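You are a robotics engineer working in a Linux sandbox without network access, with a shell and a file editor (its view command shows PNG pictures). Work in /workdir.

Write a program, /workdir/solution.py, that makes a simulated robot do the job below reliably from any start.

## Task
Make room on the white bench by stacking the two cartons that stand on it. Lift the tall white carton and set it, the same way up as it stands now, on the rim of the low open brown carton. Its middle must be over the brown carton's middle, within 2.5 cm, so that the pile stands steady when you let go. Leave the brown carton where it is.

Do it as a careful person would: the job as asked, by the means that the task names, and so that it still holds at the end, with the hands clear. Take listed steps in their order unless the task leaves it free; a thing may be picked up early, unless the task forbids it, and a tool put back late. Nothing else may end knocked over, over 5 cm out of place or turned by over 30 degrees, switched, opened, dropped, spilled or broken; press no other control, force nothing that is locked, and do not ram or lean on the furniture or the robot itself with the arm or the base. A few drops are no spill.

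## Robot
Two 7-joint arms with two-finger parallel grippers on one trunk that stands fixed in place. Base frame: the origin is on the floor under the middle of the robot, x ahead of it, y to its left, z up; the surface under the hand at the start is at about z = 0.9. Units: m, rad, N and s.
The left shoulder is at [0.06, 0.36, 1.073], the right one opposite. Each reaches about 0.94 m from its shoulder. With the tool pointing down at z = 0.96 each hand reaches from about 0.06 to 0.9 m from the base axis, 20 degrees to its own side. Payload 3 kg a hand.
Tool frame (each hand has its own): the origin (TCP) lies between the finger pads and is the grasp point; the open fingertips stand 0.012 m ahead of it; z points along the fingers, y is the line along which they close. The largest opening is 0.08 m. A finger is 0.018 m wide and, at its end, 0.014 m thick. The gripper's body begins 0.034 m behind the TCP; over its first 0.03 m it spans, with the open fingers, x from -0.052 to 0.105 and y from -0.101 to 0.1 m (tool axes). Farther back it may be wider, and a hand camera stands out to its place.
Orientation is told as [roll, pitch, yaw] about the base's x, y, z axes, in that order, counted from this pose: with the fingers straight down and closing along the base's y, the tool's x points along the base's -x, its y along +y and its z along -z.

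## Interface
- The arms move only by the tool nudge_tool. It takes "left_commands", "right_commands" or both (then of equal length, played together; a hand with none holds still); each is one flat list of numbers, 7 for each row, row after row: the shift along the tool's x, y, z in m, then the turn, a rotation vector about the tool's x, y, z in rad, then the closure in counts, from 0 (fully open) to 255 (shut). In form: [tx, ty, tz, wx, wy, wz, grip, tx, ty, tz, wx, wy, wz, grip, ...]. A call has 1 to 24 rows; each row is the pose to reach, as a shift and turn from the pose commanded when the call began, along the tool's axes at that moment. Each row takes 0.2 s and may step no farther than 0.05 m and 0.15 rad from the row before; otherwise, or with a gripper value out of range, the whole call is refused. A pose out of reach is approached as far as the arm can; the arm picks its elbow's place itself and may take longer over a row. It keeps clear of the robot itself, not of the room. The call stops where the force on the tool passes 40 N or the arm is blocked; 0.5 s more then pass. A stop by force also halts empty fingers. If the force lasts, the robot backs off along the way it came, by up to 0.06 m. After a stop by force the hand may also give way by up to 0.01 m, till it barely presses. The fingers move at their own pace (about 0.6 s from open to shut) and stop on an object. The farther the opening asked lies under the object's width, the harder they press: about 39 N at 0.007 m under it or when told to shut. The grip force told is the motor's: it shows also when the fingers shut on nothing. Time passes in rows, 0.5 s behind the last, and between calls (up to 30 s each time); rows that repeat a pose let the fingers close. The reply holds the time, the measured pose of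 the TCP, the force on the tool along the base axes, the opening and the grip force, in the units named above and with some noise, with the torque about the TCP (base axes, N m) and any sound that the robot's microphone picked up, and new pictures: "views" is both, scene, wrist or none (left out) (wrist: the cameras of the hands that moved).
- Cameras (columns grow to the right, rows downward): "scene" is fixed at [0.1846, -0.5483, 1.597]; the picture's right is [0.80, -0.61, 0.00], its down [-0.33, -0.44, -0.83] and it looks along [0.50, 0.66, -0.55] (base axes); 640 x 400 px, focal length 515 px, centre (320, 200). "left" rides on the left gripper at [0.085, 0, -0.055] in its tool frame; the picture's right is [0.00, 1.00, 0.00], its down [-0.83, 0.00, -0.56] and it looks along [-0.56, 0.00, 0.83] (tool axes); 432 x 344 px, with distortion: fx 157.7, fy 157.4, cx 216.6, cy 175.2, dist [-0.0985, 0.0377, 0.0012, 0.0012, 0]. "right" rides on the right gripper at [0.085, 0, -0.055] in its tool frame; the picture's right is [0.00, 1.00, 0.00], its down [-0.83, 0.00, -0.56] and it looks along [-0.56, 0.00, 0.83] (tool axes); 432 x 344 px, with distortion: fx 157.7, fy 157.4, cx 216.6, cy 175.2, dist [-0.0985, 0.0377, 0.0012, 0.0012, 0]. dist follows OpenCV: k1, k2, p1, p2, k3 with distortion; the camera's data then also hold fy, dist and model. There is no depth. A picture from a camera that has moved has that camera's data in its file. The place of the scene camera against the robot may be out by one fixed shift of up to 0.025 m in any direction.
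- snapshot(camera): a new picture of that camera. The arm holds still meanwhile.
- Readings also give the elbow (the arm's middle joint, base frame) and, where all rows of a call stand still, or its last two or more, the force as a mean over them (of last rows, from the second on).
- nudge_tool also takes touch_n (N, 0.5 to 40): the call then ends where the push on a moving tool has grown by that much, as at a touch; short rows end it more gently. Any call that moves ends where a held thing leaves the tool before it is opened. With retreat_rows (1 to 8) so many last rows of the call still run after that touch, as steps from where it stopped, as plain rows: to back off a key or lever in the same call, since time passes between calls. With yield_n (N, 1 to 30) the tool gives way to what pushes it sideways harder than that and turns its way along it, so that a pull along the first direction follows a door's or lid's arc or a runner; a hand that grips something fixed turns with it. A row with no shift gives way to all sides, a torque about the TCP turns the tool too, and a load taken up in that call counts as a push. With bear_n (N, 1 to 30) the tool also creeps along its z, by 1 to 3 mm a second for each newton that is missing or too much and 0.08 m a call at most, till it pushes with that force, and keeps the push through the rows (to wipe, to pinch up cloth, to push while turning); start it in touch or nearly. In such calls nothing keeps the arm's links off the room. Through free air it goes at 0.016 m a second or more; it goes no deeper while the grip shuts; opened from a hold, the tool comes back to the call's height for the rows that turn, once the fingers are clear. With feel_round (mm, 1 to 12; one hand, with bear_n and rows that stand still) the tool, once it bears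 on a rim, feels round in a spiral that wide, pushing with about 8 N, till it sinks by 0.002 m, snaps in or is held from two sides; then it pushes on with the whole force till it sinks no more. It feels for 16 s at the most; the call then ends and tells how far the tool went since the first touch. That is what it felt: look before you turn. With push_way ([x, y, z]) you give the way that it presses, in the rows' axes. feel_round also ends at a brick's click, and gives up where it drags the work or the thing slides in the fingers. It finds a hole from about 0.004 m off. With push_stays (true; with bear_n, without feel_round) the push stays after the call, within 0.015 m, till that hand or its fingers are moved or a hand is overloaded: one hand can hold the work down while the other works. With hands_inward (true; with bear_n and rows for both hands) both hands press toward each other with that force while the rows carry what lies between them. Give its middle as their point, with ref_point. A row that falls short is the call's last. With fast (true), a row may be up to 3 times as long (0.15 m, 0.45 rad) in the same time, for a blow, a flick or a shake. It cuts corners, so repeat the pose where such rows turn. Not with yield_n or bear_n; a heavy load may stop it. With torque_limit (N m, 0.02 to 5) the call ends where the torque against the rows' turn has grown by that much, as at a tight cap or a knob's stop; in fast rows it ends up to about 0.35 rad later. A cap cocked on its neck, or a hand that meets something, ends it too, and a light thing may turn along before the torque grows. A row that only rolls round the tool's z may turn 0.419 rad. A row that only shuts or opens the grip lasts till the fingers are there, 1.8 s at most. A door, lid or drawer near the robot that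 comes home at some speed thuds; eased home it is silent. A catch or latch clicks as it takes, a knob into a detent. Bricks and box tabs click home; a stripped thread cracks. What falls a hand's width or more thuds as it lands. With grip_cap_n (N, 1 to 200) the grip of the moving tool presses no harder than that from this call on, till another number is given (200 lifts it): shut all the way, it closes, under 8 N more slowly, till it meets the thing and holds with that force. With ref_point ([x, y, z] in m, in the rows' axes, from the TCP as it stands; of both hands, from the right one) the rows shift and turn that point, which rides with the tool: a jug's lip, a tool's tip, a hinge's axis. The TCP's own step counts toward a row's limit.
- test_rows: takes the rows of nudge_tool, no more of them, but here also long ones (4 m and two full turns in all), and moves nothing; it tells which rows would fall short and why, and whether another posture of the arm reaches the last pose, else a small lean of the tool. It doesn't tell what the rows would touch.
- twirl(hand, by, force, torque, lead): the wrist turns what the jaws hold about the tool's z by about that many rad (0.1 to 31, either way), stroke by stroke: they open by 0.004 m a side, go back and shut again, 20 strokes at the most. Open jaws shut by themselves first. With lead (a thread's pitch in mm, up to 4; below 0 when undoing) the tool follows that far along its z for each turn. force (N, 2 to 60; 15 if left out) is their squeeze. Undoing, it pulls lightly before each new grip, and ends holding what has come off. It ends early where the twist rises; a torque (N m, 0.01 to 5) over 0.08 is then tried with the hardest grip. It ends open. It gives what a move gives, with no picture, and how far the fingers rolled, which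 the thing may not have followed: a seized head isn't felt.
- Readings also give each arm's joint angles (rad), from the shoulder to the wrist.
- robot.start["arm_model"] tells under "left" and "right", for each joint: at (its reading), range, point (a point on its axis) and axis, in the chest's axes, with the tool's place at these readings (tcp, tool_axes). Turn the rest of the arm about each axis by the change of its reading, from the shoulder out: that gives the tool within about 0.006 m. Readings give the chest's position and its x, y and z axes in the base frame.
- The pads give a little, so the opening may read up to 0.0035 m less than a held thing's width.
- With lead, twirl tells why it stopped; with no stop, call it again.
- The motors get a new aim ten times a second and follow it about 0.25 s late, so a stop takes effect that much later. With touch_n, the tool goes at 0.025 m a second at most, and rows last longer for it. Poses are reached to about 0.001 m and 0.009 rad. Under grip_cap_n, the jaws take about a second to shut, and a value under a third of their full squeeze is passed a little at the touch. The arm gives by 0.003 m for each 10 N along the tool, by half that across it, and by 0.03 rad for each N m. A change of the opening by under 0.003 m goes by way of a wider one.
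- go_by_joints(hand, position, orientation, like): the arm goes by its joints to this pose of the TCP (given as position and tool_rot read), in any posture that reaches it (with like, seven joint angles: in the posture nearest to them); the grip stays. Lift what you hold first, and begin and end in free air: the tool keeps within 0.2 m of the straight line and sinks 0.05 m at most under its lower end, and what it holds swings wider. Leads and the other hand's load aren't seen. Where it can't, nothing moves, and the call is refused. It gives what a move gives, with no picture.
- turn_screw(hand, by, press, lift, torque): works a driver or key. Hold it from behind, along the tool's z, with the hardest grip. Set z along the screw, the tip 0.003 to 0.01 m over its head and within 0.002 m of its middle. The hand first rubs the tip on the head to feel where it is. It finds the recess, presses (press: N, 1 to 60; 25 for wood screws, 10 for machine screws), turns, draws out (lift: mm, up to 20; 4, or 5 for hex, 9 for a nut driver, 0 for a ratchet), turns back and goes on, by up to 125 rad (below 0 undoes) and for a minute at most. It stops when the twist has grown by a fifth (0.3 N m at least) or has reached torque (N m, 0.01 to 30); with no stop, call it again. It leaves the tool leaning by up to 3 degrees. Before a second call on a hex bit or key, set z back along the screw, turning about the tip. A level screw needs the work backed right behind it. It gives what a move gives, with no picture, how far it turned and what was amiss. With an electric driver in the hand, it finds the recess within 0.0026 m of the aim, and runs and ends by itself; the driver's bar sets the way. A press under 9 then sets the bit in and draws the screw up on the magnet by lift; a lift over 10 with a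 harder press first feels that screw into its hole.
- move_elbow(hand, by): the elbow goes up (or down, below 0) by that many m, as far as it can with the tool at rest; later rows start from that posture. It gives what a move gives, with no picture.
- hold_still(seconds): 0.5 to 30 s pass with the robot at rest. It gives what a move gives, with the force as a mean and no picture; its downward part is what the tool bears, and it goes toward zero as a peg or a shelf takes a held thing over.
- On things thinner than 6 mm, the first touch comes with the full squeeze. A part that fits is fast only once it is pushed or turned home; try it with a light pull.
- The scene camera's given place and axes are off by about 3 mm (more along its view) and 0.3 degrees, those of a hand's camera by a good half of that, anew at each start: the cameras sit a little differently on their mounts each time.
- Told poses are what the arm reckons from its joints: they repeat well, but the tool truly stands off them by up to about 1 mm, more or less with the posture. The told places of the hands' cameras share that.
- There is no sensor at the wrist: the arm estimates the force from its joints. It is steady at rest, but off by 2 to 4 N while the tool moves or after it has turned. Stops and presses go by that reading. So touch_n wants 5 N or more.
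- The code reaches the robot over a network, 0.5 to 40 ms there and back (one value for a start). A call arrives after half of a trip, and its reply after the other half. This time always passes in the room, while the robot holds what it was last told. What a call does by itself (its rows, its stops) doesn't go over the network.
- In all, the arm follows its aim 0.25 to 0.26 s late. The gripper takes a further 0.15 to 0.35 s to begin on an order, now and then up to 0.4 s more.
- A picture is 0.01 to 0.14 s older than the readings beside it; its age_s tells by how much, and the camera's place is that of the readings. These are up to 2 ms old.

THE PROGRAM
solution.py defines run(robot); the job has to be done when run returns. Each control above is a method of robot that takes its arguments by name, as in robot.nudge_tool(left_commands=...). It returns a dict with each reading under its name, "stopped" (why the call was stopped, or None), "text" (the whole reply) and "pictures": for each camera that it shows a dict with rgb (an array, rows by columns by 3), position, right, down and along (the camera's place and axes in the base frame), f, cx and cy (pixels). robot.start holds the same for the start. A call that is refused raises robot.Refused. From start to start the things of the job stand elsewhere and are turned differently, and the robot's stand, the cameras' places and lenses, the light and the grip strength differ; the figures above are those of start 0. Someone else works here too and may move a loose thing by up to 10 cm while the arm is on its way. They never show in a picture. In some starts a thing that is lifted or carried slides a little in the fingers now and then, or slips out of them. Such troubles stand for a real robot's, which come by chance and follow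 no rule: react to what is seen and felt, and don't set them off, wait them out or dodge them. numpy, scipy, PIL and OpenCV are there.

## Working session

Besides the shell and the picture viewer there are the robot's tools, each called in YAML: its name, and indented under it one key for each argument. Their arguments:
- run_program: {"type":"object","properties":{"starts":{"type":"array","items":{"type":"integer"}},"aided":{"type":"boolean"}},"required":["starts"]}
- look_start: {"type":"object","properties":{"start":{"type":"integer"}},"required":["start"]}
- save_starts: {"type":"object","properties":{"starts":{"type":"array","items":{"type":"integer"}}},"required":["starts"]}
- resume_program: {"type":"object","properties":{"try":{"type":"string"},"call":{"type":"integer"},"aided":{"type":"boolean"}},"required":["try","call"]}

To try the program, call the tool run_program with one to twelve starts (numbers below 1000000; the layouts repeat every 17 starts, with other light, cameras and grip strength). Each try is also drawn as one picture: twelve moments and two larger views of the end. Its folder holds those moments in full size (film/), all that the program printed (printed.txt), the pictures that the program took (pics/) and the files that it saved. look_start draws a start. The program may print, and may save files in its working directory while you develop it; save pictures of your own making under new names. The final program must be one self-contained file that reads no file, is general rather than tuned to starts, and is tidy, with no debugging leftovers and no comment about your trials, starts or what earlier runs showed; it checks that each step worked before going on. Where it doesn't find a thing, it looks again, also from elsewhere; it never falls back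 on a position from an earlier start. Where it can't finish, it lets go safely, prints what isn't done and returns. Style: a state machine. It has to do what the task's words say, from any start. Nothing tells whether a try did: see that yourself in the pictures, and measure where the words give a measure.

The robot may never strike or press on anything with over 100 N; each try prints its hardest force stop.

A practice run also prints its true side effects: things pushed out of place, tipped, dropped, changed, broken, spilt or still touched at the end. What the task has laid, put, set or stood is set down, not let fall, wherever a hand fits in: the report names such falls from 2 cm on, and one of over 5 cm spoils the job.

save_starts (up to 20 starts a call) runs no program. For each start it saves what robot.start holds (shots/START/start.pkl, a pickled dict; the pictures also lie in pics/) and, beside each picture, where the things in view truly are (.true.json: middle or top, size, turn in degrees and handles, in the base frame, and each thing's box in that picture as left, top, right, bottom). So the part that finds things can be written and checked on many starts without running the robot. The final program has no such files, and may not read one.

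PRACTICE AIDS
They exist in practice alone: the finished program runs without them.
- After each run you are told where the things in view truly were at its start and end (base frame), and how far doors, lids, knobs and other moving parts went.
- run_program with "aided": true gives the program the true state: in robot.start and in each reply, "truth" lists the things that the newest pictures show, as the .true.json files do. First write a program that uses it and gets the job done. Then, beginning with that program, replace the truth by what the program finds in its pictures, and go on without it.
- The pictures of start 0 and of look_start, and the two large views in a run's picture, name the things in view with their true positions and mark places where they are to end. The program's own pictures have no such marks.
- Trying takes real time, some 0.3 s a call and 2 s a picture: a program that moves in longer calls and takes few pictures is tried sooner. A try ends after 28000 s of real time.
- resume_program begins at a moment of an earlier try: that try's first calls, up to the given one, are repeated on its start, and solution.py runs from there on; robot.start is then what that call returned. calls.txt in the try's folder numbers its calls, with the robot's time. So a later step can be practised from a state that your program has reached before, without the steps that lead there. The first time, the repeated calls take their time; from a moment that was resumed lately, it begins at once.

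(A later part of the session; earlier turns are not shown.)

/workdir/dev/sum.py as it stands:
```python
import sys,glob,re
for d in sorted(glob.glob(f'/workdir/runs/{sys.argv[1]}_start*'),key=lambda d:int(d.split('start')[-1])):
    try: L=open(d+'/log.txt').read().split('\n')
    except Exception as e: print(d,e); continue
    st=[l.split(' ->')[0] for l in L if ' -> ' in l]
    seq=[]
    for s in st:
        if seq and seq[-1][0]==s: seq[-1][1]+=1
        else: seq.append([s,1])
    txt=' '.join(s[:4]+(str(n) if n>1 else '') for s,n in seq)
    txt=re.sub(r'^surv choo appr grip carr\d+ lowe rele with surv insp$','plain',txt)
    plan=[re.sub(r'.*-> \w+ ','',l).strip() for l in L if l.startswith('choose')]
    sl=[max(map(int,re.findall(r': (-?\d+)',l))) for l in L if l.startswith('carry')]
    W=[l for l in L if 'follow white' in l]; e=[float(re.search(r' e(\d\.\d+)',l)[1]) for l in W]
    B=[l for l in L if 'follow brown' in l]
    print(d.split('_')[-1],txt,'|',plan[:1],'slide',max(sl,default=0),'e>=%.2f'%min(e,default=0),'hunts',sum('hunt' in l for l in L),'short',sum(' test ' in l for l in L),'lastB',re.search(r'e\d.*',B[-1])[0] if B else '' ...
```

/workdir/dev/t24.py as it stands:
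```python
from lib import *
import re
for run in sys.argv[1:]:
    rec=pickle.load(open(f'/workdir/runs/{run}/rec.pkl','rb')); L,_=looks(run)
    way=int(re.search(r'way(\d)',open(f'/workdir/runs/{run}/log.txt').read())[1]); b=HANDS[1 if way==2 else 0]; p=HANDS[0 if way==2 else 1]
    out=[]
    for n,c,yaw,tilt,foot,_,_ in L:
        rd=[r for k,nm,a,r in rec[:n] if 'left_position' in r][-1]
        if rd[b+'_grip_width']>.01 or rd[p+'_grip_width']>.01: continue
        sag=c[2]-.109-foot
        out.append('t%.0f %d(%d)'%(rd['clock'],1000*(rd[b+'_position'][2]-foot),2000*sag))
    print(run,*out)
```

run_program:
  starts: [54,53,60,59,57,66]
  aided: true

```text
start 54: the program ran to its end; ended at 72 s after 83 calls; force stops 0; side effects: none; picture: runs/017_start54/film.png
truly, at the start (base frame, m): narrow parts carton middle [0.742, -0.163, 1.009], turned 18.0 degrees; small carton middle [0.604, 0.184, 0.94], turned 110.0 degrees; direction switch middle [0.844, 0.382, 1.133], turned to -12.0 degrees (shut -12.0, open 12.0); cordless screwdriver middle [0.867, 0.383, 1.055], turned -90.0 degrees; black screw middle [0.608, 0.362, 0.907], turned 8.0 degrees; black screw middle [0.622, 0.365, 0.907], turned 175.0 degrees; black screw middle [0.636, 0.376, 0.907], turned 175.0 degrees; steel dish middle [0.613, 0.375, 0.91], turned -90.0 degrees; black screw middle [0.598, 0.383, 0.907], turned 165.0 degrees; foam block middle [0.763, -0.229, 1.006], turned 18.0 degrees; black screw middle [0.617, 0.39, 0.907], turned 177.0 degrees; test button middle [0.695, 0.495, 0.948], slid to -0.0 (shut 0.0, open 0.003); conveyor roller middle [0.491, -0.36, 0.881], turned to 0.0 degrees (shut 0.0, open 360.0); conveyor roller middle [0.491,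 -0.411, 0.881], turned to 0.0 degrees (shut 0.0, open 360.0); conveyor roller middle [0.491, -0.462, 0.881], turned to 0.0 degrees (shut 0.0, open 360.0); conveyor roller middle [0.733, -0.36, 0.881], turned to 0.0 degrees (shut 0.0, open 360.0)
truly, at the end (base frame, m): narrow parts carton middle [0.607, 0.188, 1.089], turned 19.0 degrees; small carton middle [0.604, 0.183, 0.94], turned 110.0 degrees; foam block middle [0.627, 0.121, 1.086], turned 18.0 degrees
truly, parts that move: direction switch turns from -12 (shut) to 12 (open) degrees: -12 at the start, -12 to -12 on the way, -12 at the end; test button slides from 0 (shut) to 3 (open) mm: -0 at the start, -0 to -0 on the way, -0 at the end; conveyor roller turns from 0 (shut) to 360 (open) degrees: 0 at the start, 0 to 0 on the way, 0 at the end; conveyor roller turns from 0 (shut) to 360 (open) degrees: 0 at the start, 0 to 0 on the way, 0 at the end; conveyor roller turns from 0 (shut) to 360 (open) degrees: 0 at the start, 0 to 0 on the way, 0 at the end; conveyor roller turns from 0 (shut) to 360 (open) degrees: 0 at the start, 0 to 0 on the way, 0 at the end; spray bottle trigger turns from 0 (shut) to 20 (open) degrees: -0 at the start, -0 to -0 on the way, -0 at the end; conveyor roller turns from 0 (shut) to 360 (open) degrees: 0 at the start, 0 to 0 on the way, 0 at the end
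The white carton stands on the brown one, 4 mm from its middle.

start 53: the program ran to its end; ended at 63 s after 81 calls; force stops 0; side effects: none; picture: runs/017_start53/film.png
truly, at the start (base frame, m): narrow parts carton middle [0.643, -0.133, 1.009], turned -3.0 degrees; small carton middle [0.564, 0.176, 0.94], turned -122.0 degrees; direction switch middle [0.744, 0.382, 1.133], turned to -12.0 degrees (shut -12.0, open 12.0); cordless screwdriver middle [0.767, 0.383, 1.055], turned -90.0 degrees; foam block middle [0.639, -0.202, 1.006], turned -3.0 degrees; test button middle [0.595, 0.495, 0.948], slid to -0.0 (shut 0.0, open 0.003); steel dish middle [0.66, 0.375, 0.91], turned -90.0 degrees
truly, at the end (base frame, m): narrow parts carton middle [0.563, 0.174, 1.089], turned -2.0 degrees; small carton middle [0.563, 0.175, 0.94], turned -122.0 degrees; foam block middle [0.56, 0.105, 1.086], turned -3.0 degrees; direction switch middle [0.744, 0.382, 1.133], turned to -12.0 degrees (shut -12.0, open 12.0)
truly, parts that move: direction switch turns from -12 (shut) to 12 (open) degrees: -12 at the start, -12 to -12 on the way, -12 at the end; test button slides from 0 (shut) to 3 (open) mm: -0 at the start, -0 to -0 on the way, -0 at the end; conveyor roller turns from 0 (shut) to 360 (open) degrees: 0 at the start, 0 to 0 on the way, 0 at the end; red earthing clip turns from 0 (shut) to 75 (open) degrees: 0 at the start, 0 to 0 on the way, 0 at the end; conveyor roller turns from 0 (shut) to 360 (open) degrees: 0 at the start, 0 to 0 on the way, 0 at the end; spray bottle trigger turns from 0 (shut) to 20 (open) degrees: -0 at the start, -0 to -0 on the way, -0 at the end; conveyor roller turns from 0 (shut) to 360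 (open) degrees: 0 at the start, 0 to 0 on the way, 0 at the end; tare button slides from 0 (shut) to 2 (open) mm: -0 at the start, -0 to -0 on the way, -0 at the end
The white carton stands on the brown one, 2 mm from its middle.

start 60: the program ran to its end; ended at 65 s after 83 calls; force stops 0; side effects: none; picture: runs/017_start60/film.png
truly, at the start (base frame, m): narrow parts carton middle [0.582, -0.241, 1.009], turned 172.0 degrees; small carton middle [0.751, 0.049, 0.94], turned -84.0 degrees; foam block middle [0.591, -0.173, 1.006], turned 172.0 degrees; direction switch middle [0.844, 0.332, 1.133], turned to -12.0 degrees (shut -12.0, open 12.0); conveyor roller middle [0.491, -0.41, 0.881], turned to 0.0 degrees (shut 0.0, open 360.0); conveyor roller middle [0.491, -0.461, 0.881], turned to 0.0 degrees (shut 0.0, open 360.0); cordless screwdriver middle [0.867, 0.333, 1.055], turned -90.0 degrees; conveyor roller middle [0.491, -0.512, 0.881], turned to 0.0 degrees (shut 0.0, open 360.0); torque arm cord middle [0.803, -0.632, 1.443]; conveyor roller middle [0.733, -0.41, 0.881], turned to 0.0 degrees (shut 0.0, open 360.0); steel dish middle [0.748, 0.325, 0.91], turned -90.0 degrees; conveyor roller middle [0.491, -0.562, 0.881], turned to 0.0 degrees (shut 0.0, open 360.0); conveyor roller middle [0.733, -0.461, 0.881], turned to 0.0 degrees (shut 0.0, open 360.0); test button middle [0.695, 0.445, 0.948], slid to -0.0 (shut 0.0, open 0.003)
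truly, at the end (base frame, m): narrow parts carton middle [0.747, 0.055, 1.089], turned -173.0 degrees; small carton middle [0.749, 0.051, 0.94], turned -84.0 degrees
truly, parts that move: direction switch turns from -12 (shut) to 12 (open) degrees: -12 at the start, -12 to -12 on the way, -12 at the end; conveyor roller turns from 0 (shut) to 360 (open) degrees: 0 at the start, 0 to 0 on the way, 0 at the end; conveyor roller turns from 0 (shut) to 360 (open) degrees: 0 at the start, 0 to 0 on the way, 0 at the end; conveyor roller turns from 0 (shut) to 360 (open) degrees: 0 at the start, 0 to 0 on the way, 0 at the end; conveyor roller turns from 0 (shut) to 360 (open) degrees: 0 at the start, 0 to 0 on the way, 0 at the end; conveyor roller turns from 0 (shut) to 360 (open) degrees: 0 at the start, 0 to 0 on the way, 0 at the end; conveyor roller turns from 0 (shut) to 360 (open) degrees: 0 at the start, 0 to 0 on the way, 0 at the end; test button slides from 0 (shut) to 3 (open) mm: -0 at the start, -0 to -0 on the way, -0 at the end
The white carton stands on the brown one, 3 mm from its middle.

start 59: the program ran to its end; ended at 66 s after 76 calls; force stops 0; side effects: none; picture: runs/017_start59/film.png
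truly, at the start (base frame, m): narrow parts carton middle [0.6, -0.108, 1.009], turned 0.0 degrees; small carton middle [0.634, 0.151, 0.94], turned 21.0 degrees; direction switch middle [0.794, 0.382, 1.133], turned to -12.0 degrees (shut -12.0, open 12.0); cordless screwdriver middle [0.817, 0.383, 1.055], turned -90.0 degrees; foam block middle [0.6, -0.177, 1.006], turned 0.0 degrees; black screw middle [0.598, 0.365, 0.907], turned 175.0 degrees; black screw middle [0.584, 0.362, 0.907], turned 8.0 degrees; black screw middle [0.612, 0.376, 0.907], turned 175.0 degrees; steel dish middle [0.589, 0.375, 0.91], turned -90.0 degrees; black screw middle [0.593, 0.39, 0.907], turned 177.0 degrees; black screw middle [0.574, 0.383, 0.907], turned 165.0 degrees; test button middle [0.645, 0.495, 0.948], slid to -0.0 (shut 0.0, open 0.003); conveyor roller middle [0.441, -0.36, 0.881], turned to 0.0 degrees (shut 0.0, open 360.0)
truly, at the end (base frame, m): narrow parts carton middle [0.634, 0.145, 1.089], turned 0.0 degrees; small carton middle [0.633, 0.147, 0.94], turned 21.0 degrees; foam block middle [0.633, 0.076, 1.086], turned 0.0 degrees
truly, parts that move: direction switch turns from -12 (shut) to 12 (open) degrees: -12 at the start, -12 to -12 on the way, -12 at the end; test button slides from 0 (shut) to 3 (open) mm: -0 at the start, -0 to -0 on the way, -0 at the end; conveyor roller turns from 0 (shut) to 360 (open) degrees: 0 at the start, 0 to 0 on the way, 0 at the end; conveyor roller turns from 0 (shut) to 360 (open) degrees: 0 at the start, 0 to 0 on the way, 0 at the end; conveyor roller turns from 0 (shut) to 360 (open) degrees: 0 at the start, 0 to 0 on the way, 0 at the end; conveyor roller turns from 0 (shut) to 360 (open) degrees: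 0 at the start, 0 to 0 on the way, 0 at the end; conveyor roller turns from 0 (shut) to 360 (open) degrees: 0 at the start, 0 to 0 on the way, 0 at the end; conveyor roller turns from 0 (shut) to 360 (open) degrees: 0 at the start, 0 to 0 on the way, 0 at the end
The white carton stands on the brown one, 5 mm from its middle.

start 57: the program ran to its end; ended at 71 s after 83 calls; force stops 0; side effects: none; picture: runs/017_start57/film.png
truly, at the start (base frame, m): narrow parts carton middle [0.633, -0.104, 1.009], turned -44.0 degrees; small carton middle [0.583, 0.213, 0.94], turned 151.0 degrees; foam block middle [0.585, -0.154, 1.006], turned -44.0 degrees; black screw middle [0.498, 0.412, 0.907], turned 8.0 degrees; black screw middle [0.512, 0.415, 0.907], turned 175.0 degrees; steel dish middle [0.503, 0.425, 0.91], turned -90.0 degrees; black screw middle [0.488, 0.433, 0.907], turned 165.0 degrees; black screw middle [0.526, 0.426, 0.907], turned 175.0 degrees; black screw middle [0.507, 0.44, 0.907], turned 177.0 degrees; direction switch middle [0.844, 0.432, 1.133], turned to -12.0 degrees (shut -12.0, open 12.0); conveyor roller middle [0.491, -0.31, 0.881], turned to 0.0 degrees (shut 0.0, open 360.0)
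truly, at the end (base frame, m): narrow parts carton middle [0.583, 0.213, 1.089], turned -13.0 degrees; small carton middle [0.583, 0.212, 0.94], turned 151.0 degrees; foam block middle [0.565, 0.146, 1.086], turned -14.0 degrees
truly, parts that move: direction switch turns from -12 (shut) to 12 (open) degrees: -12 at the start, -12 to -12 on the way, -12 at the end; conveyor roller turns from 0 (shut) to 360 (open) degrees: 0 at the start, 0 to 0 on the way, 0 at the end; conveyor roller turns from 0 (shut) to 360 (open) degrees: 0 at the start, 0 to 0 on the way, 0 at the end; conveyor roller turns from 0 (shut) to 360 (open) degrees: 0 at the start, 0 to 0 on the way, 0 at the end; conveyor roller turns from 0 (shut) to 360 (open) degrees: 0 at the start, 0 to 0 on the way, 0 at the end; conveyor roller turns from 0 (shut) to 360 (open) degrees: 0 at the start, 0 to 0 on the way, 0 at the end; conveyor roller turns from 0 (shut) to 360 (open) degrees: 0 at the start, 0 to 0 on the way, 0 at the end; spray bottle trigger turns from 0 (shut) to 20 (open) degrees: -0 at the start, -0 to -0 on the way, -0 at the end
The white carton stands on the brown one, 3 mm from its middle.

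start 66: the program ran to its end; ended at 151 s after 121 calls; force stops 0; side effects: none; picture: runs/017_start66/film.png
truly, at the start (base frame, m): narrow parts carton middle [0.745, -0.143, 1.009], turned 51.0 degrees; small carton middle [0.665, 0.173, 0.94], turned 80.0 degrees; conveyor roller middle [0.391, -0.31, 0.881], turned to 0.0 degrees (shut 0.0, open 360.0); foam block middle [0.798, -0.186, 1.006], turned 51.0 degrees; conveyor roller middle [0.391, -0.361, 0.881], turned to 0.0 degrees (shut 0.0, open 360.0); conveyor roller middle [0.633, -0.31, 0.881], turned to 0.0 degrees (shut 0.0, open 360.0); direction switch middle [0.744, 0.432, 1.133], turned to -12.0 degrees (shut -12.0, open 12.0); conveyor roller middle [0.391, -0.412, 0.881], turned to 0.0 degrees (shut 0.0, open 360.0); conveyor roller middle [0.633, -0.361, 0.881], turned to 0.0 degrees (shut 0.0, open 360.0)
truly, at the end (base frame, m): narrow parts carton middle [0.665, 0.165, 1.089], turned 50.0 degrees; small carton middle [0.665, 0.173, 0.94], turned 80.0 degrees; foam block middle [0.7, 0.132, 1.086], turned 50.0 degrees; direction switch middle [0.744, 0.432, 1.133], turned to -12.0 degrees (shut -12.0, open 12.0)
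truly, parts that move: conveyor roller turns from 0 (shut) to 360 (open) degrees: 0 at the start, 0 to 0 on the way, 0 at the end; conveyor roller turns from 0 (shut) to 360 (open) degrees: 0 at the start, 0 to 0 on the way, 0 at the end; conveyor roller turns from 0 (shut) to 360 (open) degrees: 0 at the start, 0 to 0 on the way, 0 at the end; direction switch turns from -12 (shut) to 12 (open) degrees: -12 at the start, -12 to -12 on the way, -12 at the end; conveyor roller turns from 0 (shut) to 360 (open) degrees: 0 at the start, 0 to 0 on the way, 0 at the end; conveyor roller turns from 0 (shut) to 360 (open) degrees: 0 at the start, 0 to 0 on the way, 0 at the end; tare button slides from 0 (shut) to 2 (open) mm: -0 at the start, -0 to -0 on the way, -0 at the end; spray bottle trigger turns from 0 (shut) to 20 (open) degrees: -0 at the start, -0 to -0 on the way, -0 at the end
The white carton stands on the brown one, 4 mm from its middle.
```

```bash
cd /workdir; python3 dev/sum.py 017 | cut -c1-230; cd dev; python3 t24.py 017_start5{3,4,7,9} 017_start60; cd ..; grep -v "brown\|nudge\|shift" runs/017_start66/log.txt | cut -c1-120 | sed 's/  */ /g' | head -64
```

```text
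start53 plain | ['way2 L0 R0 turn 0 draw 0.00'] slide 20 e>=0.68 hunts 1 short 0 lastB e0.74 c1.00 n20 m2.2 d2.1 v3 real time 185
start54 plain | ['way2 L3 R4 turn 0 draw 0.05'] slide 15 e>=0.54 hunts 3 short 0 lastB e0.66 c1.00 n25 m2.1 d1.5 v3 real time 208
start57 plain | ['way2 L3 R0 turn 30 draw 0.05'] slide 18 e>=0.63 hunts 1 short 0 lastB e0.67 c1.00 n21 m1.9 d2.2 v3 real time 188
start59 plain | ['way2 L0 R0 turn 0 draw 0.00'] slide 15 e>=0.64 hunts 3 short 0 lastB e0.46 c0.90 n42 m1.1 d1.2 v3 real time 184
start60 plain | ['way3 L0 R1 turn 15 draw 0.00'] slide 13 e>=0.62 hunts 1 short 0 lastB e0.56 c0.97 n46 m2.0 d1.5 v3 real time 181
start66 surv choo appr grip carr3 resc rele with surv choo appr grip carr7 lowe rele with surv insp | ['way0 L6 R1 turn 30 draw 0.10'] slide 25 e>=0.13 hunts 12 short 0 lastB e0.45 c1.00 n41 m1.3 d1.1 v3 real time 338
017_start53 t19 178(0) t24 193(2) t26 194(2) t29 197(4) t32 197(4) t35 198(6) t38 197(4) t40 198(4) t43 197(0)
017_start54 t21 167(0) t23 169(0) t26 174(4) t28 178(6) t30 180(8) t33 183(12) t36 183(4) t42 185(5) t46 187(8) t49 185(2)
017_start57 t23 177(0) t25 179(1) t27 181(2) t29 188(5) t32 193(10) t35 191(8) t37 200(12) t40 199(12) t42 201(8) t45 200(2)
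017_start59 t19 178(0) t21 182(4) t23 187(4) t26 191(6) t28 193(10) t31 193(10) t34 194(12) t39 191(2) t42 198(4)
017_start60 t21 177(0) t23 180(2) t25 189(6) t28 194(8) t30 193(8) t33 198(14) t35 198(10) t38 198(10) t40 199(8) t42 198(4)
 #4 TRUE [0.745, -0.143, 1.009] 51.0 tilt 0 foot 0.9 | b [0.665, 0.173] 80.0
 search white (0.738 -0.145 z0.900 y49.6 t0.0,0.0) e0.44 c1.00 n164 m2.4 d0.8 v2
survey -> choose 
choose -> approach way0 L6 R1 turn 30 draw 0.10 
 #10 TRUE [0.745, -0.143, 1.009] 51.0 tilt 0 foot 0.9 | b [0.665, 0.173] 80.0
 follow white (0.740 -0.146 z0.900 y50.5 t-0.3,0.8) e0.61 c1.00 n305 m6.3 d0.4 v3
 follow white (0.741 -0.144 z0.900 y50.8 t0.0,0.0) e0.59 c1.00 n306 m5.9 d0.3 v3
 #14 TRUE [0.745, -0.143, 1.009] 51.0 tilt 0 foot 0.9 | b [0.665, 0.173] 80.0
 follow white (0.742 -0.146 z0.899 y51.4 t-0.8,1.7) e0.57 c1.00 n238 m4.9 d0.4 v3
 search white (0.741 -0.144 z0.900 y50.8 t-0.0,0.0) e0.53 c1.00 n214 m4.1 d0.4 v3
 hunt white (0.743 -0.145 z0.899 y51.2 t-0.7,1.6) e0.57 c1.00 n242 m5.0 d0.4 v3
 follow white (0.742 -0.144 z0.900 y51.5 t-0.0,0.0) e0.52 c1.00 n214 m4.0 d0.4 v3
approach -> grip 
 #19 TRUE [0.744, -0.145, 1.009] 51.0 tilt 0 foot 0.9 | b [0.665, 0.173] 80.0
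 follow white (0.748 -0.142 z0.900 y53.4 t-0.2,-3.0) e0.53 c1.00 n144 m3.4 d0.6 v3
 hunt white (0.749 -0.141 z0.898 y52.7 t-1.1,-3.2) e0.54 c1.00 n151 m3.6 d0.5 v3
 hunt white (0.739 -0.141 z0.910 y51.5 t-0.3,1.0) e0.58 c1.00 n99 m3.3 d0.9 v3
grip -> carry {'left': -4, 'right': 10} 
 #24 TRUE [0.76, -0.135, 1.02] 53.0 tilt 4 foot 0.9 | b [0.665, 0.173] 80.0
 follow white (0.752 -0.131 z0.919 y53.5 t0.1,-2.3) e0.61 c1.00 n148 m4.4 d0.6 v3
carry -> carry {'left': -1, 'right': 24} 
 #29 TRUE [0.712, -0.14, 1.078] 53.0 tilt 3 foot 0.961 | b [0.665, 0.173] 80.0
 follow white (0.704 -0.137 z0.976 y52.7 t-0.0,-0.0) e0.60 c1.00 n159 m4.4 d0.3 v3
carry -> carry {'left': -1, 'right': 24} 
carry -> rescue {'left': -1, 'right': 25} 
 #32 t42.8 hold_ [1, 1, 0] 0.0 [-1, -1, -1] 0.0 
 #35 TRUE [0.568, -0.168, 1.009] 52.0 tilt 0 foot 0.9 | b [0.665, 0.173] 80.0
 follow white (0.655 -0.133 z1.020 y51.5 t-2.9,-0.7) e0.13 c0.27 n184 m-0.1 d1.6 v3
 search white (0.565 -0.170 z0.900 y53.3 t0.0,0.0) e0.57 c1.00 n232 m4.9 d0.5 v3
 hunt white (0.564 -0.165 z0.904 y52.2 t2.1,0.9) e0.60 c1.00 n229 m5.3 d0.6 v3
 follow white (0.564 -0.170 z0.900 y53.3 t0.0,0.0) e0.57 c1.00 n232 m4.9 d0.5 v3
rescue -> release {'left': 123, 'right': 149} 
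release -> withdraw 
 #40 TRUE [0.568, -0.168, 1.009] 52.0 tilt 0 foot 0.9 | b [0.665, 0.173] 80.0
 follow white (0.563 -0.170 z0.900 y52.6 t0.4,0.2) e0.51 c1.00 n298 m4.5 d0.5 v3
 search white (0.564 -0.169 z0.900 y52.6 t0.0,0.0) e0.51 c1.00 n298 m4.4 d0.4 v3
 hunt white (0.563 -0.171 z0.900 y52.7 t0.4,0.4) e0.53 c1.00 n298 m4.8 d0.5 v3
 follow white (0.564 -0.170 z0.900 y52.8 t0.0,0.0) e0.52 c1.00 n298 m4.6 d0.4 v3
withdraw -> survey 
 #46 TRUE [0.568, -0.168, 1.009] 52.0 tilt 0 foot 0.9 | b [0.665, 0.173] 80.0
 follow white (0.563 -0.171 z0.899 y52.7 t0.2,0.1) e0.57 c1.00 n388 m6.3 d0.4 v3
 search white (0.563 -0.170 z0.900 y52.7 t0.0,0.0) e0.56 c1.00 n388 m6.1 d0.4 v3
 hunt white (0.562 -0.170 z0.899 y52.5 t0.7,0.1) e0.57 c1.00 n389 m6.3 d0.4 v3
 follow white (0.563 -0.170 z0.900 y52.7 t0.0,0.0) e0.56 c1.00 n388 m6.1 d0.4 v3
survey -> choose 
choose -> approach way0 L1 R1 turn 0 draw 0.00 
 #51 TRUE [0.568, -0.168, 1.009] 52.0 tilt 0 foot 0.9 | b [0.665, 0.173] 80.0
 follow white (0.562 -0.168 z0.901 y52.5 t0.9,0.1) e0.68 c1.00 n303 m7.5 d0.4 v3
 follow white (0.563 -0.169 z0.900 y52.7 t0.0,0.0) e0.66 c1.00 n299 m7.0 d0.3 v3
 #55 TRUE [0.568, -0.168, 1.009] 52.0 tilt 0 foot 0.9 | b [0.665, 0.173] 80.0
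 follow white (0.561 -0.168 z0.900 y52.1 t0.9,0.1) e0.66 c1.00 n239 m6.4 d0.5 v3
 follow white (0.562 -0.168 z0.900 y52.3 t0.0,0.0) e0.63 c1.00 n234 m5.8 d0.4 v3
approach -> grip 
 #60 TRUE [0.566, -0.171, 1.009] 52.0 tilt 0 foot 0.9 | b [0.665, 0.173] 80.0
 follow white (0.560 -0.171 z0.900 y52.3 t0.1,-0.4) e0.55 c1.00 n168 m3.9 d0.6 v3
 hunt white (0.559 -0.170 z0.900 y52.1 t1.2,-0.7) e0.56 c1.00 n169 m4.0 d0.6 v3
 hunt white (0.555 -0.167 z0.901 y49.9 t3.6,-0.3) e0.59 c1.00 n143 m4.0 d0.8 v3
grip -> carry {'left': -2, 'right': 0} 
 #65 TRUE [0.558, -0.168, 1.037] 52.0 tilt 3 foot 0.92 | b [0.665, 0.173] 80.0
 follow white (0.548 -0.164 z0.928 y49.2 t0.2,0.1) e0.58 c1.00 n144 m4.0 d0.6 v3
carry -> carry {'left': -2, 'right': 0} 
 #70 TRUE [0.559, -0.168, 1.084] 52.0 tilt 3 foot 0.968 | b [0.665, 0.173] 80.0
 follow white (0.550 -0.163 z0.977 y49.9 t0.1,-0.0) e0.53 c1.00 n147 m3.4 d0.4 v3
 hunt white (0.552 -0.168 z0.975 y51.6 t-2.6,-0.0) e0.66 c1.00 n171 m5.4 d0.5 v3
```

```bash
cd /workdir; ls; wc -l src/*; cat build.sh; cat src/00_head.py src/10_sight.py
```

```text
build.sh
dev
pics
runs
shots
solution.py
src
start0
   99 src/00_head.py
  368 src/10_sight.py
  240 src/20_plan.py
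   93 src/30_arms.py
   83 src/35_eyes.py
  409 src/40_job.py
 1292 total
#!/bin/bash
cd /workdir
if [ "$1" = final ]; then cat src/*.py > solution.py; else cat src/*.py dev/harness.py "$@" > solution.py; fi
python3 -c "import ast;ast.parse(open('/workdir/solution.py').read())" && wc -l solution.py
"""Stack the tall white carton on the rim of the low brown one, with two hands.

The cartons are found by fitting their edges to the pictures of all three
cameras.  The white carton is too heavy for a pinch on one wall, so both hands
lift it: either each pinches a side wall, or one pinches the front wall while
the other braces the back wall.  A state machine runs the job and checks every
step by sight and by feel.
"""
import itertools
from dataclasses import dataclass

import cv2
import numpy as np
from numpy.linalg import inv, norm
from scipy import ndimage
from scipy.spatial.transform import Rotation

HANDS = ("left", "right")
UP = np.array([0.0, 0.0, 1.0])
TOOL_DOWN = np.diag([-1.0, 1.0, -1.0])
BENCH_Z = 0.9

# The white carton.  Its frame: origin under its middle, +y toward the low front.
HALF_W, HALF_D, HEIGHT = 0.1325, 0.125, 0.218
SIDE_FRONT_H, FRONT_H, WALL = 0.158, 0.13, 0.003
SLOPE = np.arctan2(HEIGHT - SIDE_FRONT_H, HALF_D)
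FOAM_Y, FOAM_HALF_W, FOAM_TOP = -0.025, 0.085, 0.209      # the face of the black block under its roof
# The brown carton.
LOW_HALF_L, LOW_HALF_W, RIM_H = 0.1, 0.075, 0.08


# ------------------------------------------------------------------ geometry

def unit(v):
    return v / norm(v, axis=-1, keepdims=True)


def turn(axis, angle):
    return Rotation.from_rotvec(np.asarray(axis, float) * angle).as_matrix()


def pose(position, axes=np.eye(3)):
    """A 4 x 4 pose."""
    out = np.eye(4)
    out[:3, :3], out[:3, 3] = axes, position
    return out


def standing(x, y, z, yaw):
    return pose([x, y, z], turn(UP, yaw))


def shifted(frame, shift):
    return pose(frame[:3, 3] + shift, frame[:3, :3])


def transform(frame, points):
    return np.asarray(points) @ frame[:3, :3].T + frame[:3, 3]


def yaw_of(frame):
    return np.arctan2(frame[1, 0] - frame[0, 1], frame[0, 0] + frame[1, 1])


def tilt_of(frame):
    return np.arccos(np.clip(frame[2, 2], -1, 1))


def wrap(angle):
    return (angle + np.pi) % (2 * np.pi) - np.pi


def difference(a, b):
    """Distance and angle between two poses."""
    return (norm(a[:3, 3] - b[:3, 3]),
            Rotation.from_matrix(a[:3, :3].T @ b[:3, :3]).magnitude())


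def between(a, b, share):
    step = Rotation.from_matrix(b[:3, :3] @ a[:3, :3].T).as_rotvec()
    return pose(a[:3, 3] + share * (b[:3, 3] - a[:3, 3]), turn(step, share) @ a[:3, :3])


def rectangle(half_x, half_y, z=0.0):
    return np.array([[-half_x, -half_y, z], [half_x, -half_y, z],
                     [half_x, half_y, z], [-half_x, half_y, z]])


def gap(a, b):
    """Seen from above, the gap between two convex outlines; below 0 where they overlap."""
    a, b = a[:, :2], b[:, :2]
    sides = np.vstack([np.roll(p, 1, 0) - p for p in (a, b)])
    normals = sides[:, ::-1] * [1, -1] / norm(sides, axis=1, keepdims=True)
    pa, pb = a @ normals.T, b @ normals.T
    return max((pa.min(0) - pb.max(0)).max(), (pb.min(0) - pa.max(0)).max())


FOOT = rectangle(HALF_W, HALF_D)
RIM = rectangle(LOW_HALF_L, LOW_HALF_W, RIM_H)


# --------------------------------------------------------------------- sight

def prism(outline, axis, low, high):
    """The planes of a convex solid: a counter-clockwise outline, drawn out along an axis."""
    outline = np.array(outline, float)
    normals = unit((np.roll(outline, -1, 0) - outline)[:, ::-1] * [1, -1])
    walls = np.c_[np.insert(normals, axis, 0, 1), -(normals * outline).sum(1)]
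    return np.vstack([walls, np.r_[np.eye(3)[axis], -high], np.r_[-np.eye(3)[axis], low]])


def box(xs, ys, zs):
    return prism([(xs[0], ys[0]), (xs[1], ys[0]), (xs[1], ys[1]), (xs[0], ys[1])], 2, *zs)


def placed(solids, frame):
    return [planes @ inv(frame) for planes in solids]


def hidden(eye, points, solids):
    """Which points lie behind one of the solids."""
    behind = np.zeros(len(points), bool)
    for planes in solids:
        near, far = planes @ np.r_[eye, 1], points @ planes[:, :3].T + planes[:, 3]
        crossing = near / (near - far + 1e-12)
        enters = np.where((near > 0) & (far <= 0), crossing, 0).max(1)
        leaves = np.where((near <= 0) & (far > 0), crossing, 1).min(1)
        behind |= (enters < leaves) & ~((near > 0) & (far > 0)).any(1)
    return behind


class Shape:
    """A carton's edges as points with directions, its solids, its coloured patches and its level top."""

    def __init__(self, colour, edges, solids, patches, top, top_middle):
        self.colour, self.solids, self.patches = colour, solids, patches
        self.top, self.top_middle = top, np.array(top_middle)
        points, directions = [], []
        for a, b in np.array(edges, float):
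            count = max(2, round(norm(b - a) / 0.012))
            points += [a + (b - a) * (i + 1) / (count + 1) for i in range(count)]
            directions += [unit(b - a)] * count
        self.points, self.directions = np.array(points), np.array(directions)


def loop(corners):
    return list(zip(corners, [*corners[1:], corners[0]]))


def lattice(*ranges):
    return np.array(list(itertools.product(*ranges)), float)


def white_shape():
    x, y, inset = HALF_W - 0.0005, HALF_D - 0.0005, 0.001
    side = [(-y, 0), (y, 0), (y, SIDE_FRONT_H), (0, HEIGHT), (-y, HEIGHT)]
    edges = [edge for s in (-x, x) for edge in loop([(s, *corner) for corner in side])]
    edges += [((-x, *at), (x, *at)) for at in (side[0], side[1], (y, FRONT_H), (0, HEIGHT - 0.002), side[4])]
    edges += [((-FOAM_HALF_W, FOAM_Y, z), (FOAM_HALF_W, FOAM_Y, z)) for z in (WALL, FOAM_TOP)]
    x, y, top = x - inset, y - inset, HEIGHT - inset
    wall = [(-y, inset), (y, inset), (y, SIDE_FRONT_H - inset), (0, top), (-y, top)]
    solids = [prism(wall, 0, -x, -x + inset), prism(wall, 0, x - inset, x),
              box((-x, x), (-y, FOAM_Y - inset), (inset, top)), box((-x, x), (-y, -inset), (top - inset, top)),
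              box((-x, x), (-y, y), (inset, 2 * inset)),
              box((-x, x), (y - inset, y), (inset, FRONT_H - inset))]
    across, heights = np.linspace(-0.11, 0.11, 9), np.linspace(0.03, 0.11, 4)
    patches = {"white": np.vstack([lattice(across, np.linspace(-0.11, -0.015, 5), [HEIGHT]),
                                   lattice(across, [-HALF_D, HALF_D], heights),
                                   lattice([-HALF_W, HALF_W], across * 0.9, heights)]),
               "black": lattice(across * 0.35, [FOAM_Y], np.linspace(0.04, 0.18, 6))}
    return Shape("white", edges, solids, patches, (HALF_W, HALF_D / 2), (0, -HALF_D / 2, HEIGHT))


def brown_shape():
    foot = rectangle(LOW_HALF_L + 0.004, LOW_HALF_W + 0.001, 0.002)      # its flaps hang down outside
    rim = rectangle(LOW_HALF_L, LOW_HALF_W, RIM_H - 0.001)
    x, y, inset = LOW_HALF_L - 0.001, LOW_HALF_W - 0.001, 0.002
    heights = (inset, RIM_H - inset)
    solids = [box((-x, x), (-y, y), (inset, 2 * inset)),
              box((-x, inset - x), (-y, y), heights), box((x - inset, x), (-y, y), heights),
              box((-x, x), (-y, inset - y), heights), box((-x, x), (y - inset, y), heights)]
    steps = np.linspace(-0.85, 0.85, 7)
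    patches = {"brown": np.vstack([lattice(steps * x, steps * y, [0.01]),
                                   lattice(steps * x, [-LOW_HALF_W, LOW_HALF_W], [0.015, 0.065]),
                                   lattice([-LOW_HALF_L, LOW_HALF_L], steps * y, [0.015, 0.04, 0.065])])}
    return Shape("brown", loop(foot) + loop(rim) + list(zip(foot, rim)), solids, patches,
                 (LOW_HALF_L, LOW_HALF_W), (0, 0, RIM_H))


WHITE, BROWN = white_shape(), brown_shape()
FAINT_EDGE = 1.0          # grey levels a pixel


def sample(image, pixels):
    flat = pixels.reshape(-1, pixels.shape[-2], 2).astype(np.float32)
    return cv2.remap(image, flat, None, cv2.INTER_LINEAR).reshape(pixels.shape[:-1] + image.shape[2:])


def gradient(grey):
    return np.dstack([cv2.Sobel(grey, cv2.CV_32F, *order, scale=1 / 8) for order in ((1, 0), (0, 1))])


class View:
    """One picture with its camera, and the parts of the robot that may be in the way."""

    def __init__(self, picture, blockers):
        self.picture, self.blockers = picture, blockers
        self.eye = np.array(picture["position"], float)
        self.axes = np.array([picture[k] for k in ("right", "down", "along")], float)
        rgb = cv2.GaussianBlur(np.asarray(picture["rgb"], np.float32), (0, 0), 0.8)
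        self.grey = rgb.mean(2)
        light = np.median(rgb[self.grey >= np.percentile(self.grey, 70)], 0)
        red, green, blue = np.moveaxis(np.log((rgb + 8) / (light + 8)), 2, 0)
        self.channels = {"white": self.grey,
                         "brown": 50 * (np.exp(red) - np.exp(blue)) + 40 * np.clip(red - blue, 0, 0.7)}
        self.gradients = {name: gradient(channel) for name, channel in self.channels.items()}
        plain = norm(self.gradients["white"], axis=2) < 8
        colours = {"brown": (red - blue > 0.35) & (red - green > 0.12) & (green - blue > 0.1),
                   "white": (abs(red - blue) < 0.3) & (green > -1.0) & plain, "black": green < -1.0,
                   "green": (green - red > 0.2) & (green - blue > -0.2) & (green > -1.8)}
        self.colours = {name: mask.astype(np.float32) for name, mask in colours.items()}

    def project(self, points):
        """Pixels of points, and which of them are in the picture."""
        p = self.picture
        x, y, depth = np.moveaxis((points - self.eye) @ self.axes.T, -1, 0)
        x, y = x / np.maximum(depth, 1e-3), y / np.maximum(depth, 1e-3)
        k1, k2, p1, p2, k3 = p.get("dist", np.zeros(5))
        r2 = x * x + y * y
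        gain = 1 + r2 * (k1 + r2 * (k2 + r2 * k3))
        u = p["cx"] + p["f"] * (x * gain + 2 * p1 * x * y + p2 * (r2 + 2 * x * x))
        v = p["cy"] + p.get("fy", p["f"]) * (y * gain + p1 * (r2 + 2 * y * y) + 2 * p2 * x * y)
        rows, columns = self.grey.shape
        inside = (depth > 0.03) & (r2 < 4) & (u > 2) & (u < columns - 3) & (v > 2) & (v < rows - 3)
        return np.stack([u, v], -1), inside

    def sees(self, points, solids, sidesteps=((0, 0),)):
        """Which points are in plain view, even if the camera steps right and down by these amounts."""
        seen = self.project(points)[1]
        for step in sidesteps:
            seen[seen] = ~hidden(self.eye + step @ self.axes[:2], points[seen], [*solids, *self.blockers])
        return seen

    def edges_across(self, colour, points, directions, reach):
        """Look for edges across the model's edges, up to reach metres away.

        Returns the offsets in pixels, how clear an edge is at each, and how each
        point's offset grows as the point moves.
        """
        pixels = self.project(points)[0]
        slopes = (self.project(points[:, None] + 1e-4 * np.eye(3))[0] - pixels[:, None]) / 1e-4
        along = unit(np.einsum("nk,nkj->nj", directions, slopes))
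        across = along[:, ::-1] * [1, -1]
        growth = np.einsum("nkj,nj->nk", slopes, across)
        half = np.ceil(np.clip(reach * np.percentile(norm(growth, axis=1), 80), 3, 40))
        offsets = np.arange(-half, half + 0.1, 0.5)
        line = pixels[:, None] + offsets[:, None] * across[:, None]
        slope = np.mean([sample(self.gradients[colour], line + k * along[:, None]) for k in (-2, 0, 2)], 0)
        steep, astray = (np.einsum("nmj,nj->nm", slope, way) for way in (across, along))
        beside = ndimage.convolve1d(steep, np.r_[0.5, np.zeros(11), 0.5], mode="nearest")
        sharp = np.clip((steep - beside) * np.sign(steep), 0, abs(steep))
        sharp *= abs(steep) == ndimage.maximum_filter1d(abs(steep), 5)
        return offsets, sharp ** 2 / (sharp ** 2 + 16 * astray ** 2 + FAINT_EDGE ** 2), growth


def matches(colour, points, directions, view, spread):
    """For each edge point: its offset to the picture's edge, how sure that is, and its growth."""
    offsets, clearness, growth = view.edges_across(colour, points, directions, 2.5 * spread)
    width = np.hypot(spread * norm(growth, axis=1), 0.8)
    weights = clearness * np.exp(-0.5 * (offsets / width[:, None]) ** 2)
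    offset = (weights ** 2 * offsets).sum(1) / ((weights ** 2).sum(1) + 1e-9)
    return offset, weights.max(1), growth, width


def shares(pixels):
    """Points that crowd together in a picture share one vote."""
    return 1 / np.exp(-((pixels[:, None] - pixels) ** 2).sum(2) / 9).sum(1)


@dataclass
class Sighting:
    frame: np.ndarray
    edges: float            # the share of its edges in view that the pictures show
    colours: float          # the same for its coloured patches
    votes: float            # how much of its edges is in view
    doubt: np.ndarray       # standard errors: shift along x, y, z, then turn about them

    @property
    def merit(self):
        return (self.edges - 0.25) * np.sqrt(self.votes) * self.colours ** 2

    @property
    def sharp(self):
        return self.doubt[:2].max() < 0.0025


def merit(sighting):
    return sighting.merit


def colour_match(shape, frame, views, solids):
    """The share of its patches in view that have their colour, for the worst of its colours."""
    worst = 1.0
    for colour, points in shape.patches.items():
        points, found, votes = transform(frame, points), 5.0, 5.0
        for view in views:
            pixels = view.project(points[view.sees(points, solids, rectangle(0.015, 0.015)[:, :2])])[0]
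            if len(pixels):
                share = shares(pixels)
                found += share @ sample(cv2.dilate(view.colours[colour], np.ones((5, 5))), pixels)
                votes += share.sum()
        worst = min(worst, found / votes)
    return worst


def misfit(shape, frame, views, others):
    """How badly a shape's silhouette on the bench agrees with its colour in the pictures, from 0 to 1."""
    steps = np.arange(-0.3, 0.3, 0.008)
    bench, wrong, coloured = lattice(frame[0, 3] + steps, frame[1, 3] + steps, [BENCH_Z]), 0.0, 100.0
    for view in views:
        points = bench[view.sees(bench, others, rectangle(0.01, 0.01)[:, :2])]
        if len(points):
            expected = hidden(view.eye, points, placed(shape.solids, frame))
            found = sample(view.colours[shape.colour], view.project(points)[0]) > 0.5
            wrong, coloured = wrong + (expected != found).sum(), coloured + (expected | found).sum()
    return wrong / coloured


# How far a fit may move a shape: along its own x, y, z, then about them.
LEVEL = np.array([0.03, 0.03, 1e-5, 1e-5, 1e-5, 0.2])
FREE = np.array([0.03, 0.03, 0.03, 0.2, 0.2, 0.2])
PINCHED = np.array([0.003, 0.003, 0.02, 0.003, 0.15, 0.05])     # by both side walls
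STILL = np.array([0.0005, 0.0005, 0.0005, 0.002, 0.002, 0.002])


def fit(shape, frame, views, others, freedom, pivot=None):
    """Move a shape from a first guess until its edges lie on those of the pictures."""
    moved, pivot = np.zeros(6), shape.points.mean(0) if pivot is None else pivot
    for spread in np.geomspace(0.007, 0.002, 6):
        points, directions = transform(frame, shape.points), shape.directions @ frame[:3, :3].T
        solids = [*placed(shape.solids, frame), *others]
        information, pull, found, votes = np.diag(freedom ** -2.0), -moved / freedom ** 2, 0.0, 1e-6
        for view in views:
            seen = view.sees(points, solids, [(-0.003, 0), (0.003, 0)])
            if seen.sum() > 3:
                offset, sure, growth, width = matches(shape.colour, points[seen], directions[seen], view, spread)
                share, growth = shares(view.project(points[seen])[0]), growth @ frame[:3, :3]
                rows = np.c_[growth, np.cross(shape.points[seen] - pivot, growth)]
                weighted = rows.T * share * sure / width ** 2
                information, pull = information + weighted @ rows, pull + weighted @ offset
                found, votes = found + share @ sure, votes + share.sum()
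        step = np.linalg.solve(information, pull)
        moved += step
        frame = frame @ pose(pivot + step[:3], turn(step[3:], 1)) @ pose(-pivot)
    return Sighting(frame, found / votes, colour_match(shape, frame, views, solids), votes,
                    np.sqrt(np.diag(inv(information))))


CELL = 0.004
GRID = np.stack(np.meshgrid(np.arange(0.2, 1.05, CELL), np.arange(-0.55, 0.55, CELL), indexing="ij"), -1)


def guesses(shape, foot_z, views, others, count):
    """Likely poses of an upright shape: places where its top's outline and colour show."""
    height = foot_z + shape.top_middle[2]
    points = np.dstack([GRID, np.full(GRID.shape[:2], height)])
    maps, seen_by = np.zeros((3, *GRID.shape[:2]), np.float32), 0
    for view in views:
        pixels = view.project(points)[0]
        seen = view.sees(points[::2, ::2].reshape(-1, 3), others).reshape(points[::2, ::2].shape[:2])
        seen = cv2.erode(cv2.resize(seen.astype(np.uint8), GRID.shape[1::-1]), np.ones((3, 3)))
        dy, dx = np.moveaxis(gradient(sample(view.channels[shape.colour], pixels)), 2, 0)
        strength = dx * dx + dy * dy + (3 * FAINT_EDGE) ** 2
        maps += seen * np.array([(dx * dx - dy * dy) / strength, 2 * dx * dy / strength,
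                                 sample(view.colours[shape.colour], pixels) - 1])
    span = int(np.hypot(*shape.top) / CELL) + 3
    around = np.stack(np.meshgrid(*[np.arange(-span, span + 1) * CELL] * 2, indexing="ij"), -1)
    yaws, scores = np.radians(np.arange(0, 180, 4)), []
    for yaw in yaws:
        beyond = abs(around @ turn(UP, yaw)[:2, :2]) - shape.top
        border = np.exp(-0.5 * (beyond.max(2) / CELL) ** 2)
        border *= np.sign(beyond[..., 0] - beyond[..., 1]) / border.sum()
        inner = beyond.max(2) < -3 * CELL
        kernels = (border * np.cos(2 * yaw), border * np.sin(2 * yaw), inner / inner.sum())
        scores.append(sum(cv2.filter2D(m, -1, k, borderType=cv2.BORDER_CONSTANT) for m, k in zip(maps, kernels)))
    scores = np.array(scores)
    peaks = np.argwhere(scores == ndimage.maximum_filter(scores, (5, 9, 9), mode="wrap"))
    best = peaks[np.argsort(-scores[tuple(peaks.T)])[:count]]
    return [standing(*GRID[i, j], height, yaws[k] + half_turn) @ pose(-shape.top_middle)
            for k, i, j in best for half_turn in ((0, np.pi) if shape.top_middle[1] else (0,))]


def rough_scores(shape, frames, view, slack):
    """For many poses at once: how much of the shape lies within slack of a like-turned edge."""
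    slopes, bins = view.gradients[shape.colour], 8
    steep = (slopes ** 2).sum(2)
    crests = cv2.Canny(*(np.int16(16 * slopes[..., k]) for k in range(2)), 16, 16, L2gradient=True) > 0
    facing = np.arctan2(slopes[..., 1], slopes[..., 0])
    radius = view.picture["f"] * slack / norm(transform(frames[0], shape.points).mean(0) - view.eye)
    maps = np.array([cv2.GaussianBlur(cv2.dilate(
        np.float32(crests * steep / (steep + 6) * (np.cos(2 * (facing - np.pi * b / bins)) > 0.8)),
        np.ones((2 * int(radius) + 1,) * 2)), (0, 0), radius / 2) for b in range(bins)])
    maps -= maps.mean(0)
    points, directions = (np.einsum("nij,kj->nki", frames[:, :3, :3], v[::4]) for v in (shape.points, shape.directions))
    points += frames[:, None, :3, 3]
    pixels, inside = view.project(points)
    du, dv = np.moveaxis(view.project(points + 0.002 * directions)[0] - pixels, -1, 0)
    turned = np.rint(np.arctan2(du, -dv) * bins / np.pi).astype(int) % bins
    columns, rows = np.moveaxis(np.where(inside[..., None], np.rint(pixels), 0).astype(int), -1, 0)
    return (maps[turned, rows, columns] * inside).sum(1)


def scattered(frames, pivot, shifts, turns, count):
    """Poses strewn around the given ones: turned about a point of theirs, and shifted."""
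    random = np.random.default_rng(count)
    out = np.array(frames)[random.integers(len(frames), size=count)]
    anchor = out[:, :3, :3] @ pivot + out[:, :3, 3] + random.uniform(-1, 1, (count, 3)) * shifts
    out[:, :3, :3] = Rotation.from_rotvec(random.uniform(-1, 1, (count, 3)) * turns).as_matrix() @ out[:, :3, :3]
    out[:, :3, 3] = anchor - out[:, :3, :3] @ pivot
    return out


def tumbled(shape, around, pivot, shifts, turns, views):
    """Likely poses of a shape that has been shifted and turned by up to these amounts."""
    frames = [around]
    for scale, slack, keep in ((1.0, 0.014, 60), (0.25, 0.008, 40), (0.1, 0.004, 400)):
        frames = scattered(frames, pivot, scale * np.array(shifts), scale * np.array(turns), 9000)
        frames = frames[np.argsort(-sum(rough_scores(shape, frames, view, slack) for view in views))[:keep]]
    distinct = []
    for frame in frames:
        if len(distinct) < 6 and all(np.abs(transform(frame, RIM) - transform(other, RIM)).max() > 0.012
                                     for other in distinct):
            distinct.append(frame)
    return distinct


SHIFTS = lattice(*[np.arange(-0.03, 0.031, 0.002)] * 3)
SHIFTS = SHIFTS[norm(SHIFTS, axis=1) < 0.031]


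def shift_evidence(view, things):
    """How well a picture's edges agree with things of known pose, for each shift of its camera."""
    solids = [solid for shape, frame in things for solid in placed(shape.solids, frame)]
    evidence = np.zeros(len(SHIFTS))
    for shape, frame in things:
        points, directions = transform(frame, shape.points), shape.directions @ frame[:3, :3].T
        seen = view.sees(points, solids)
        if seen.sum() > 3:
            offsets, clearness, growth = view.edges_across(shape.colour, points[seen], directions[seen], 0.035)
            clearness = ndimage.gaussian_filter1d(ndimage.maximum_filter1d(clearness, 5), 2)
            for row, rate, share in zip(clearness, growth, shares(view.project(points[seen])[0])):
                evidence += share * np.interp(-SHIFTS @ rate, offsets, row)
    return evidence


ROOM = lattice(np.arange(0.35, 1.2, 0.01), np.arange(-0.5, 0.6, 0.01), np.arange(1.0, 1.22, 0.01))


def find_posts(views):
    """The tall things on the bench show by their green tops.  Returns upright posts: x, y, top."""
    points = ROOM
    for view in views:
        pixels, inside = view.project(points)
        green = cv2.dilate(view.colours["green"], np.ones((3, 3)))
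        points = points[inside][green[tuple(np.rint(pixels[inside]).astype(int).T[::-1])] > 0]
    tops = {(x, y): z for x, y, z in points}
    return np.array([(*place, z) for place, z in tops.items()]).reshape(-1, 3)
```

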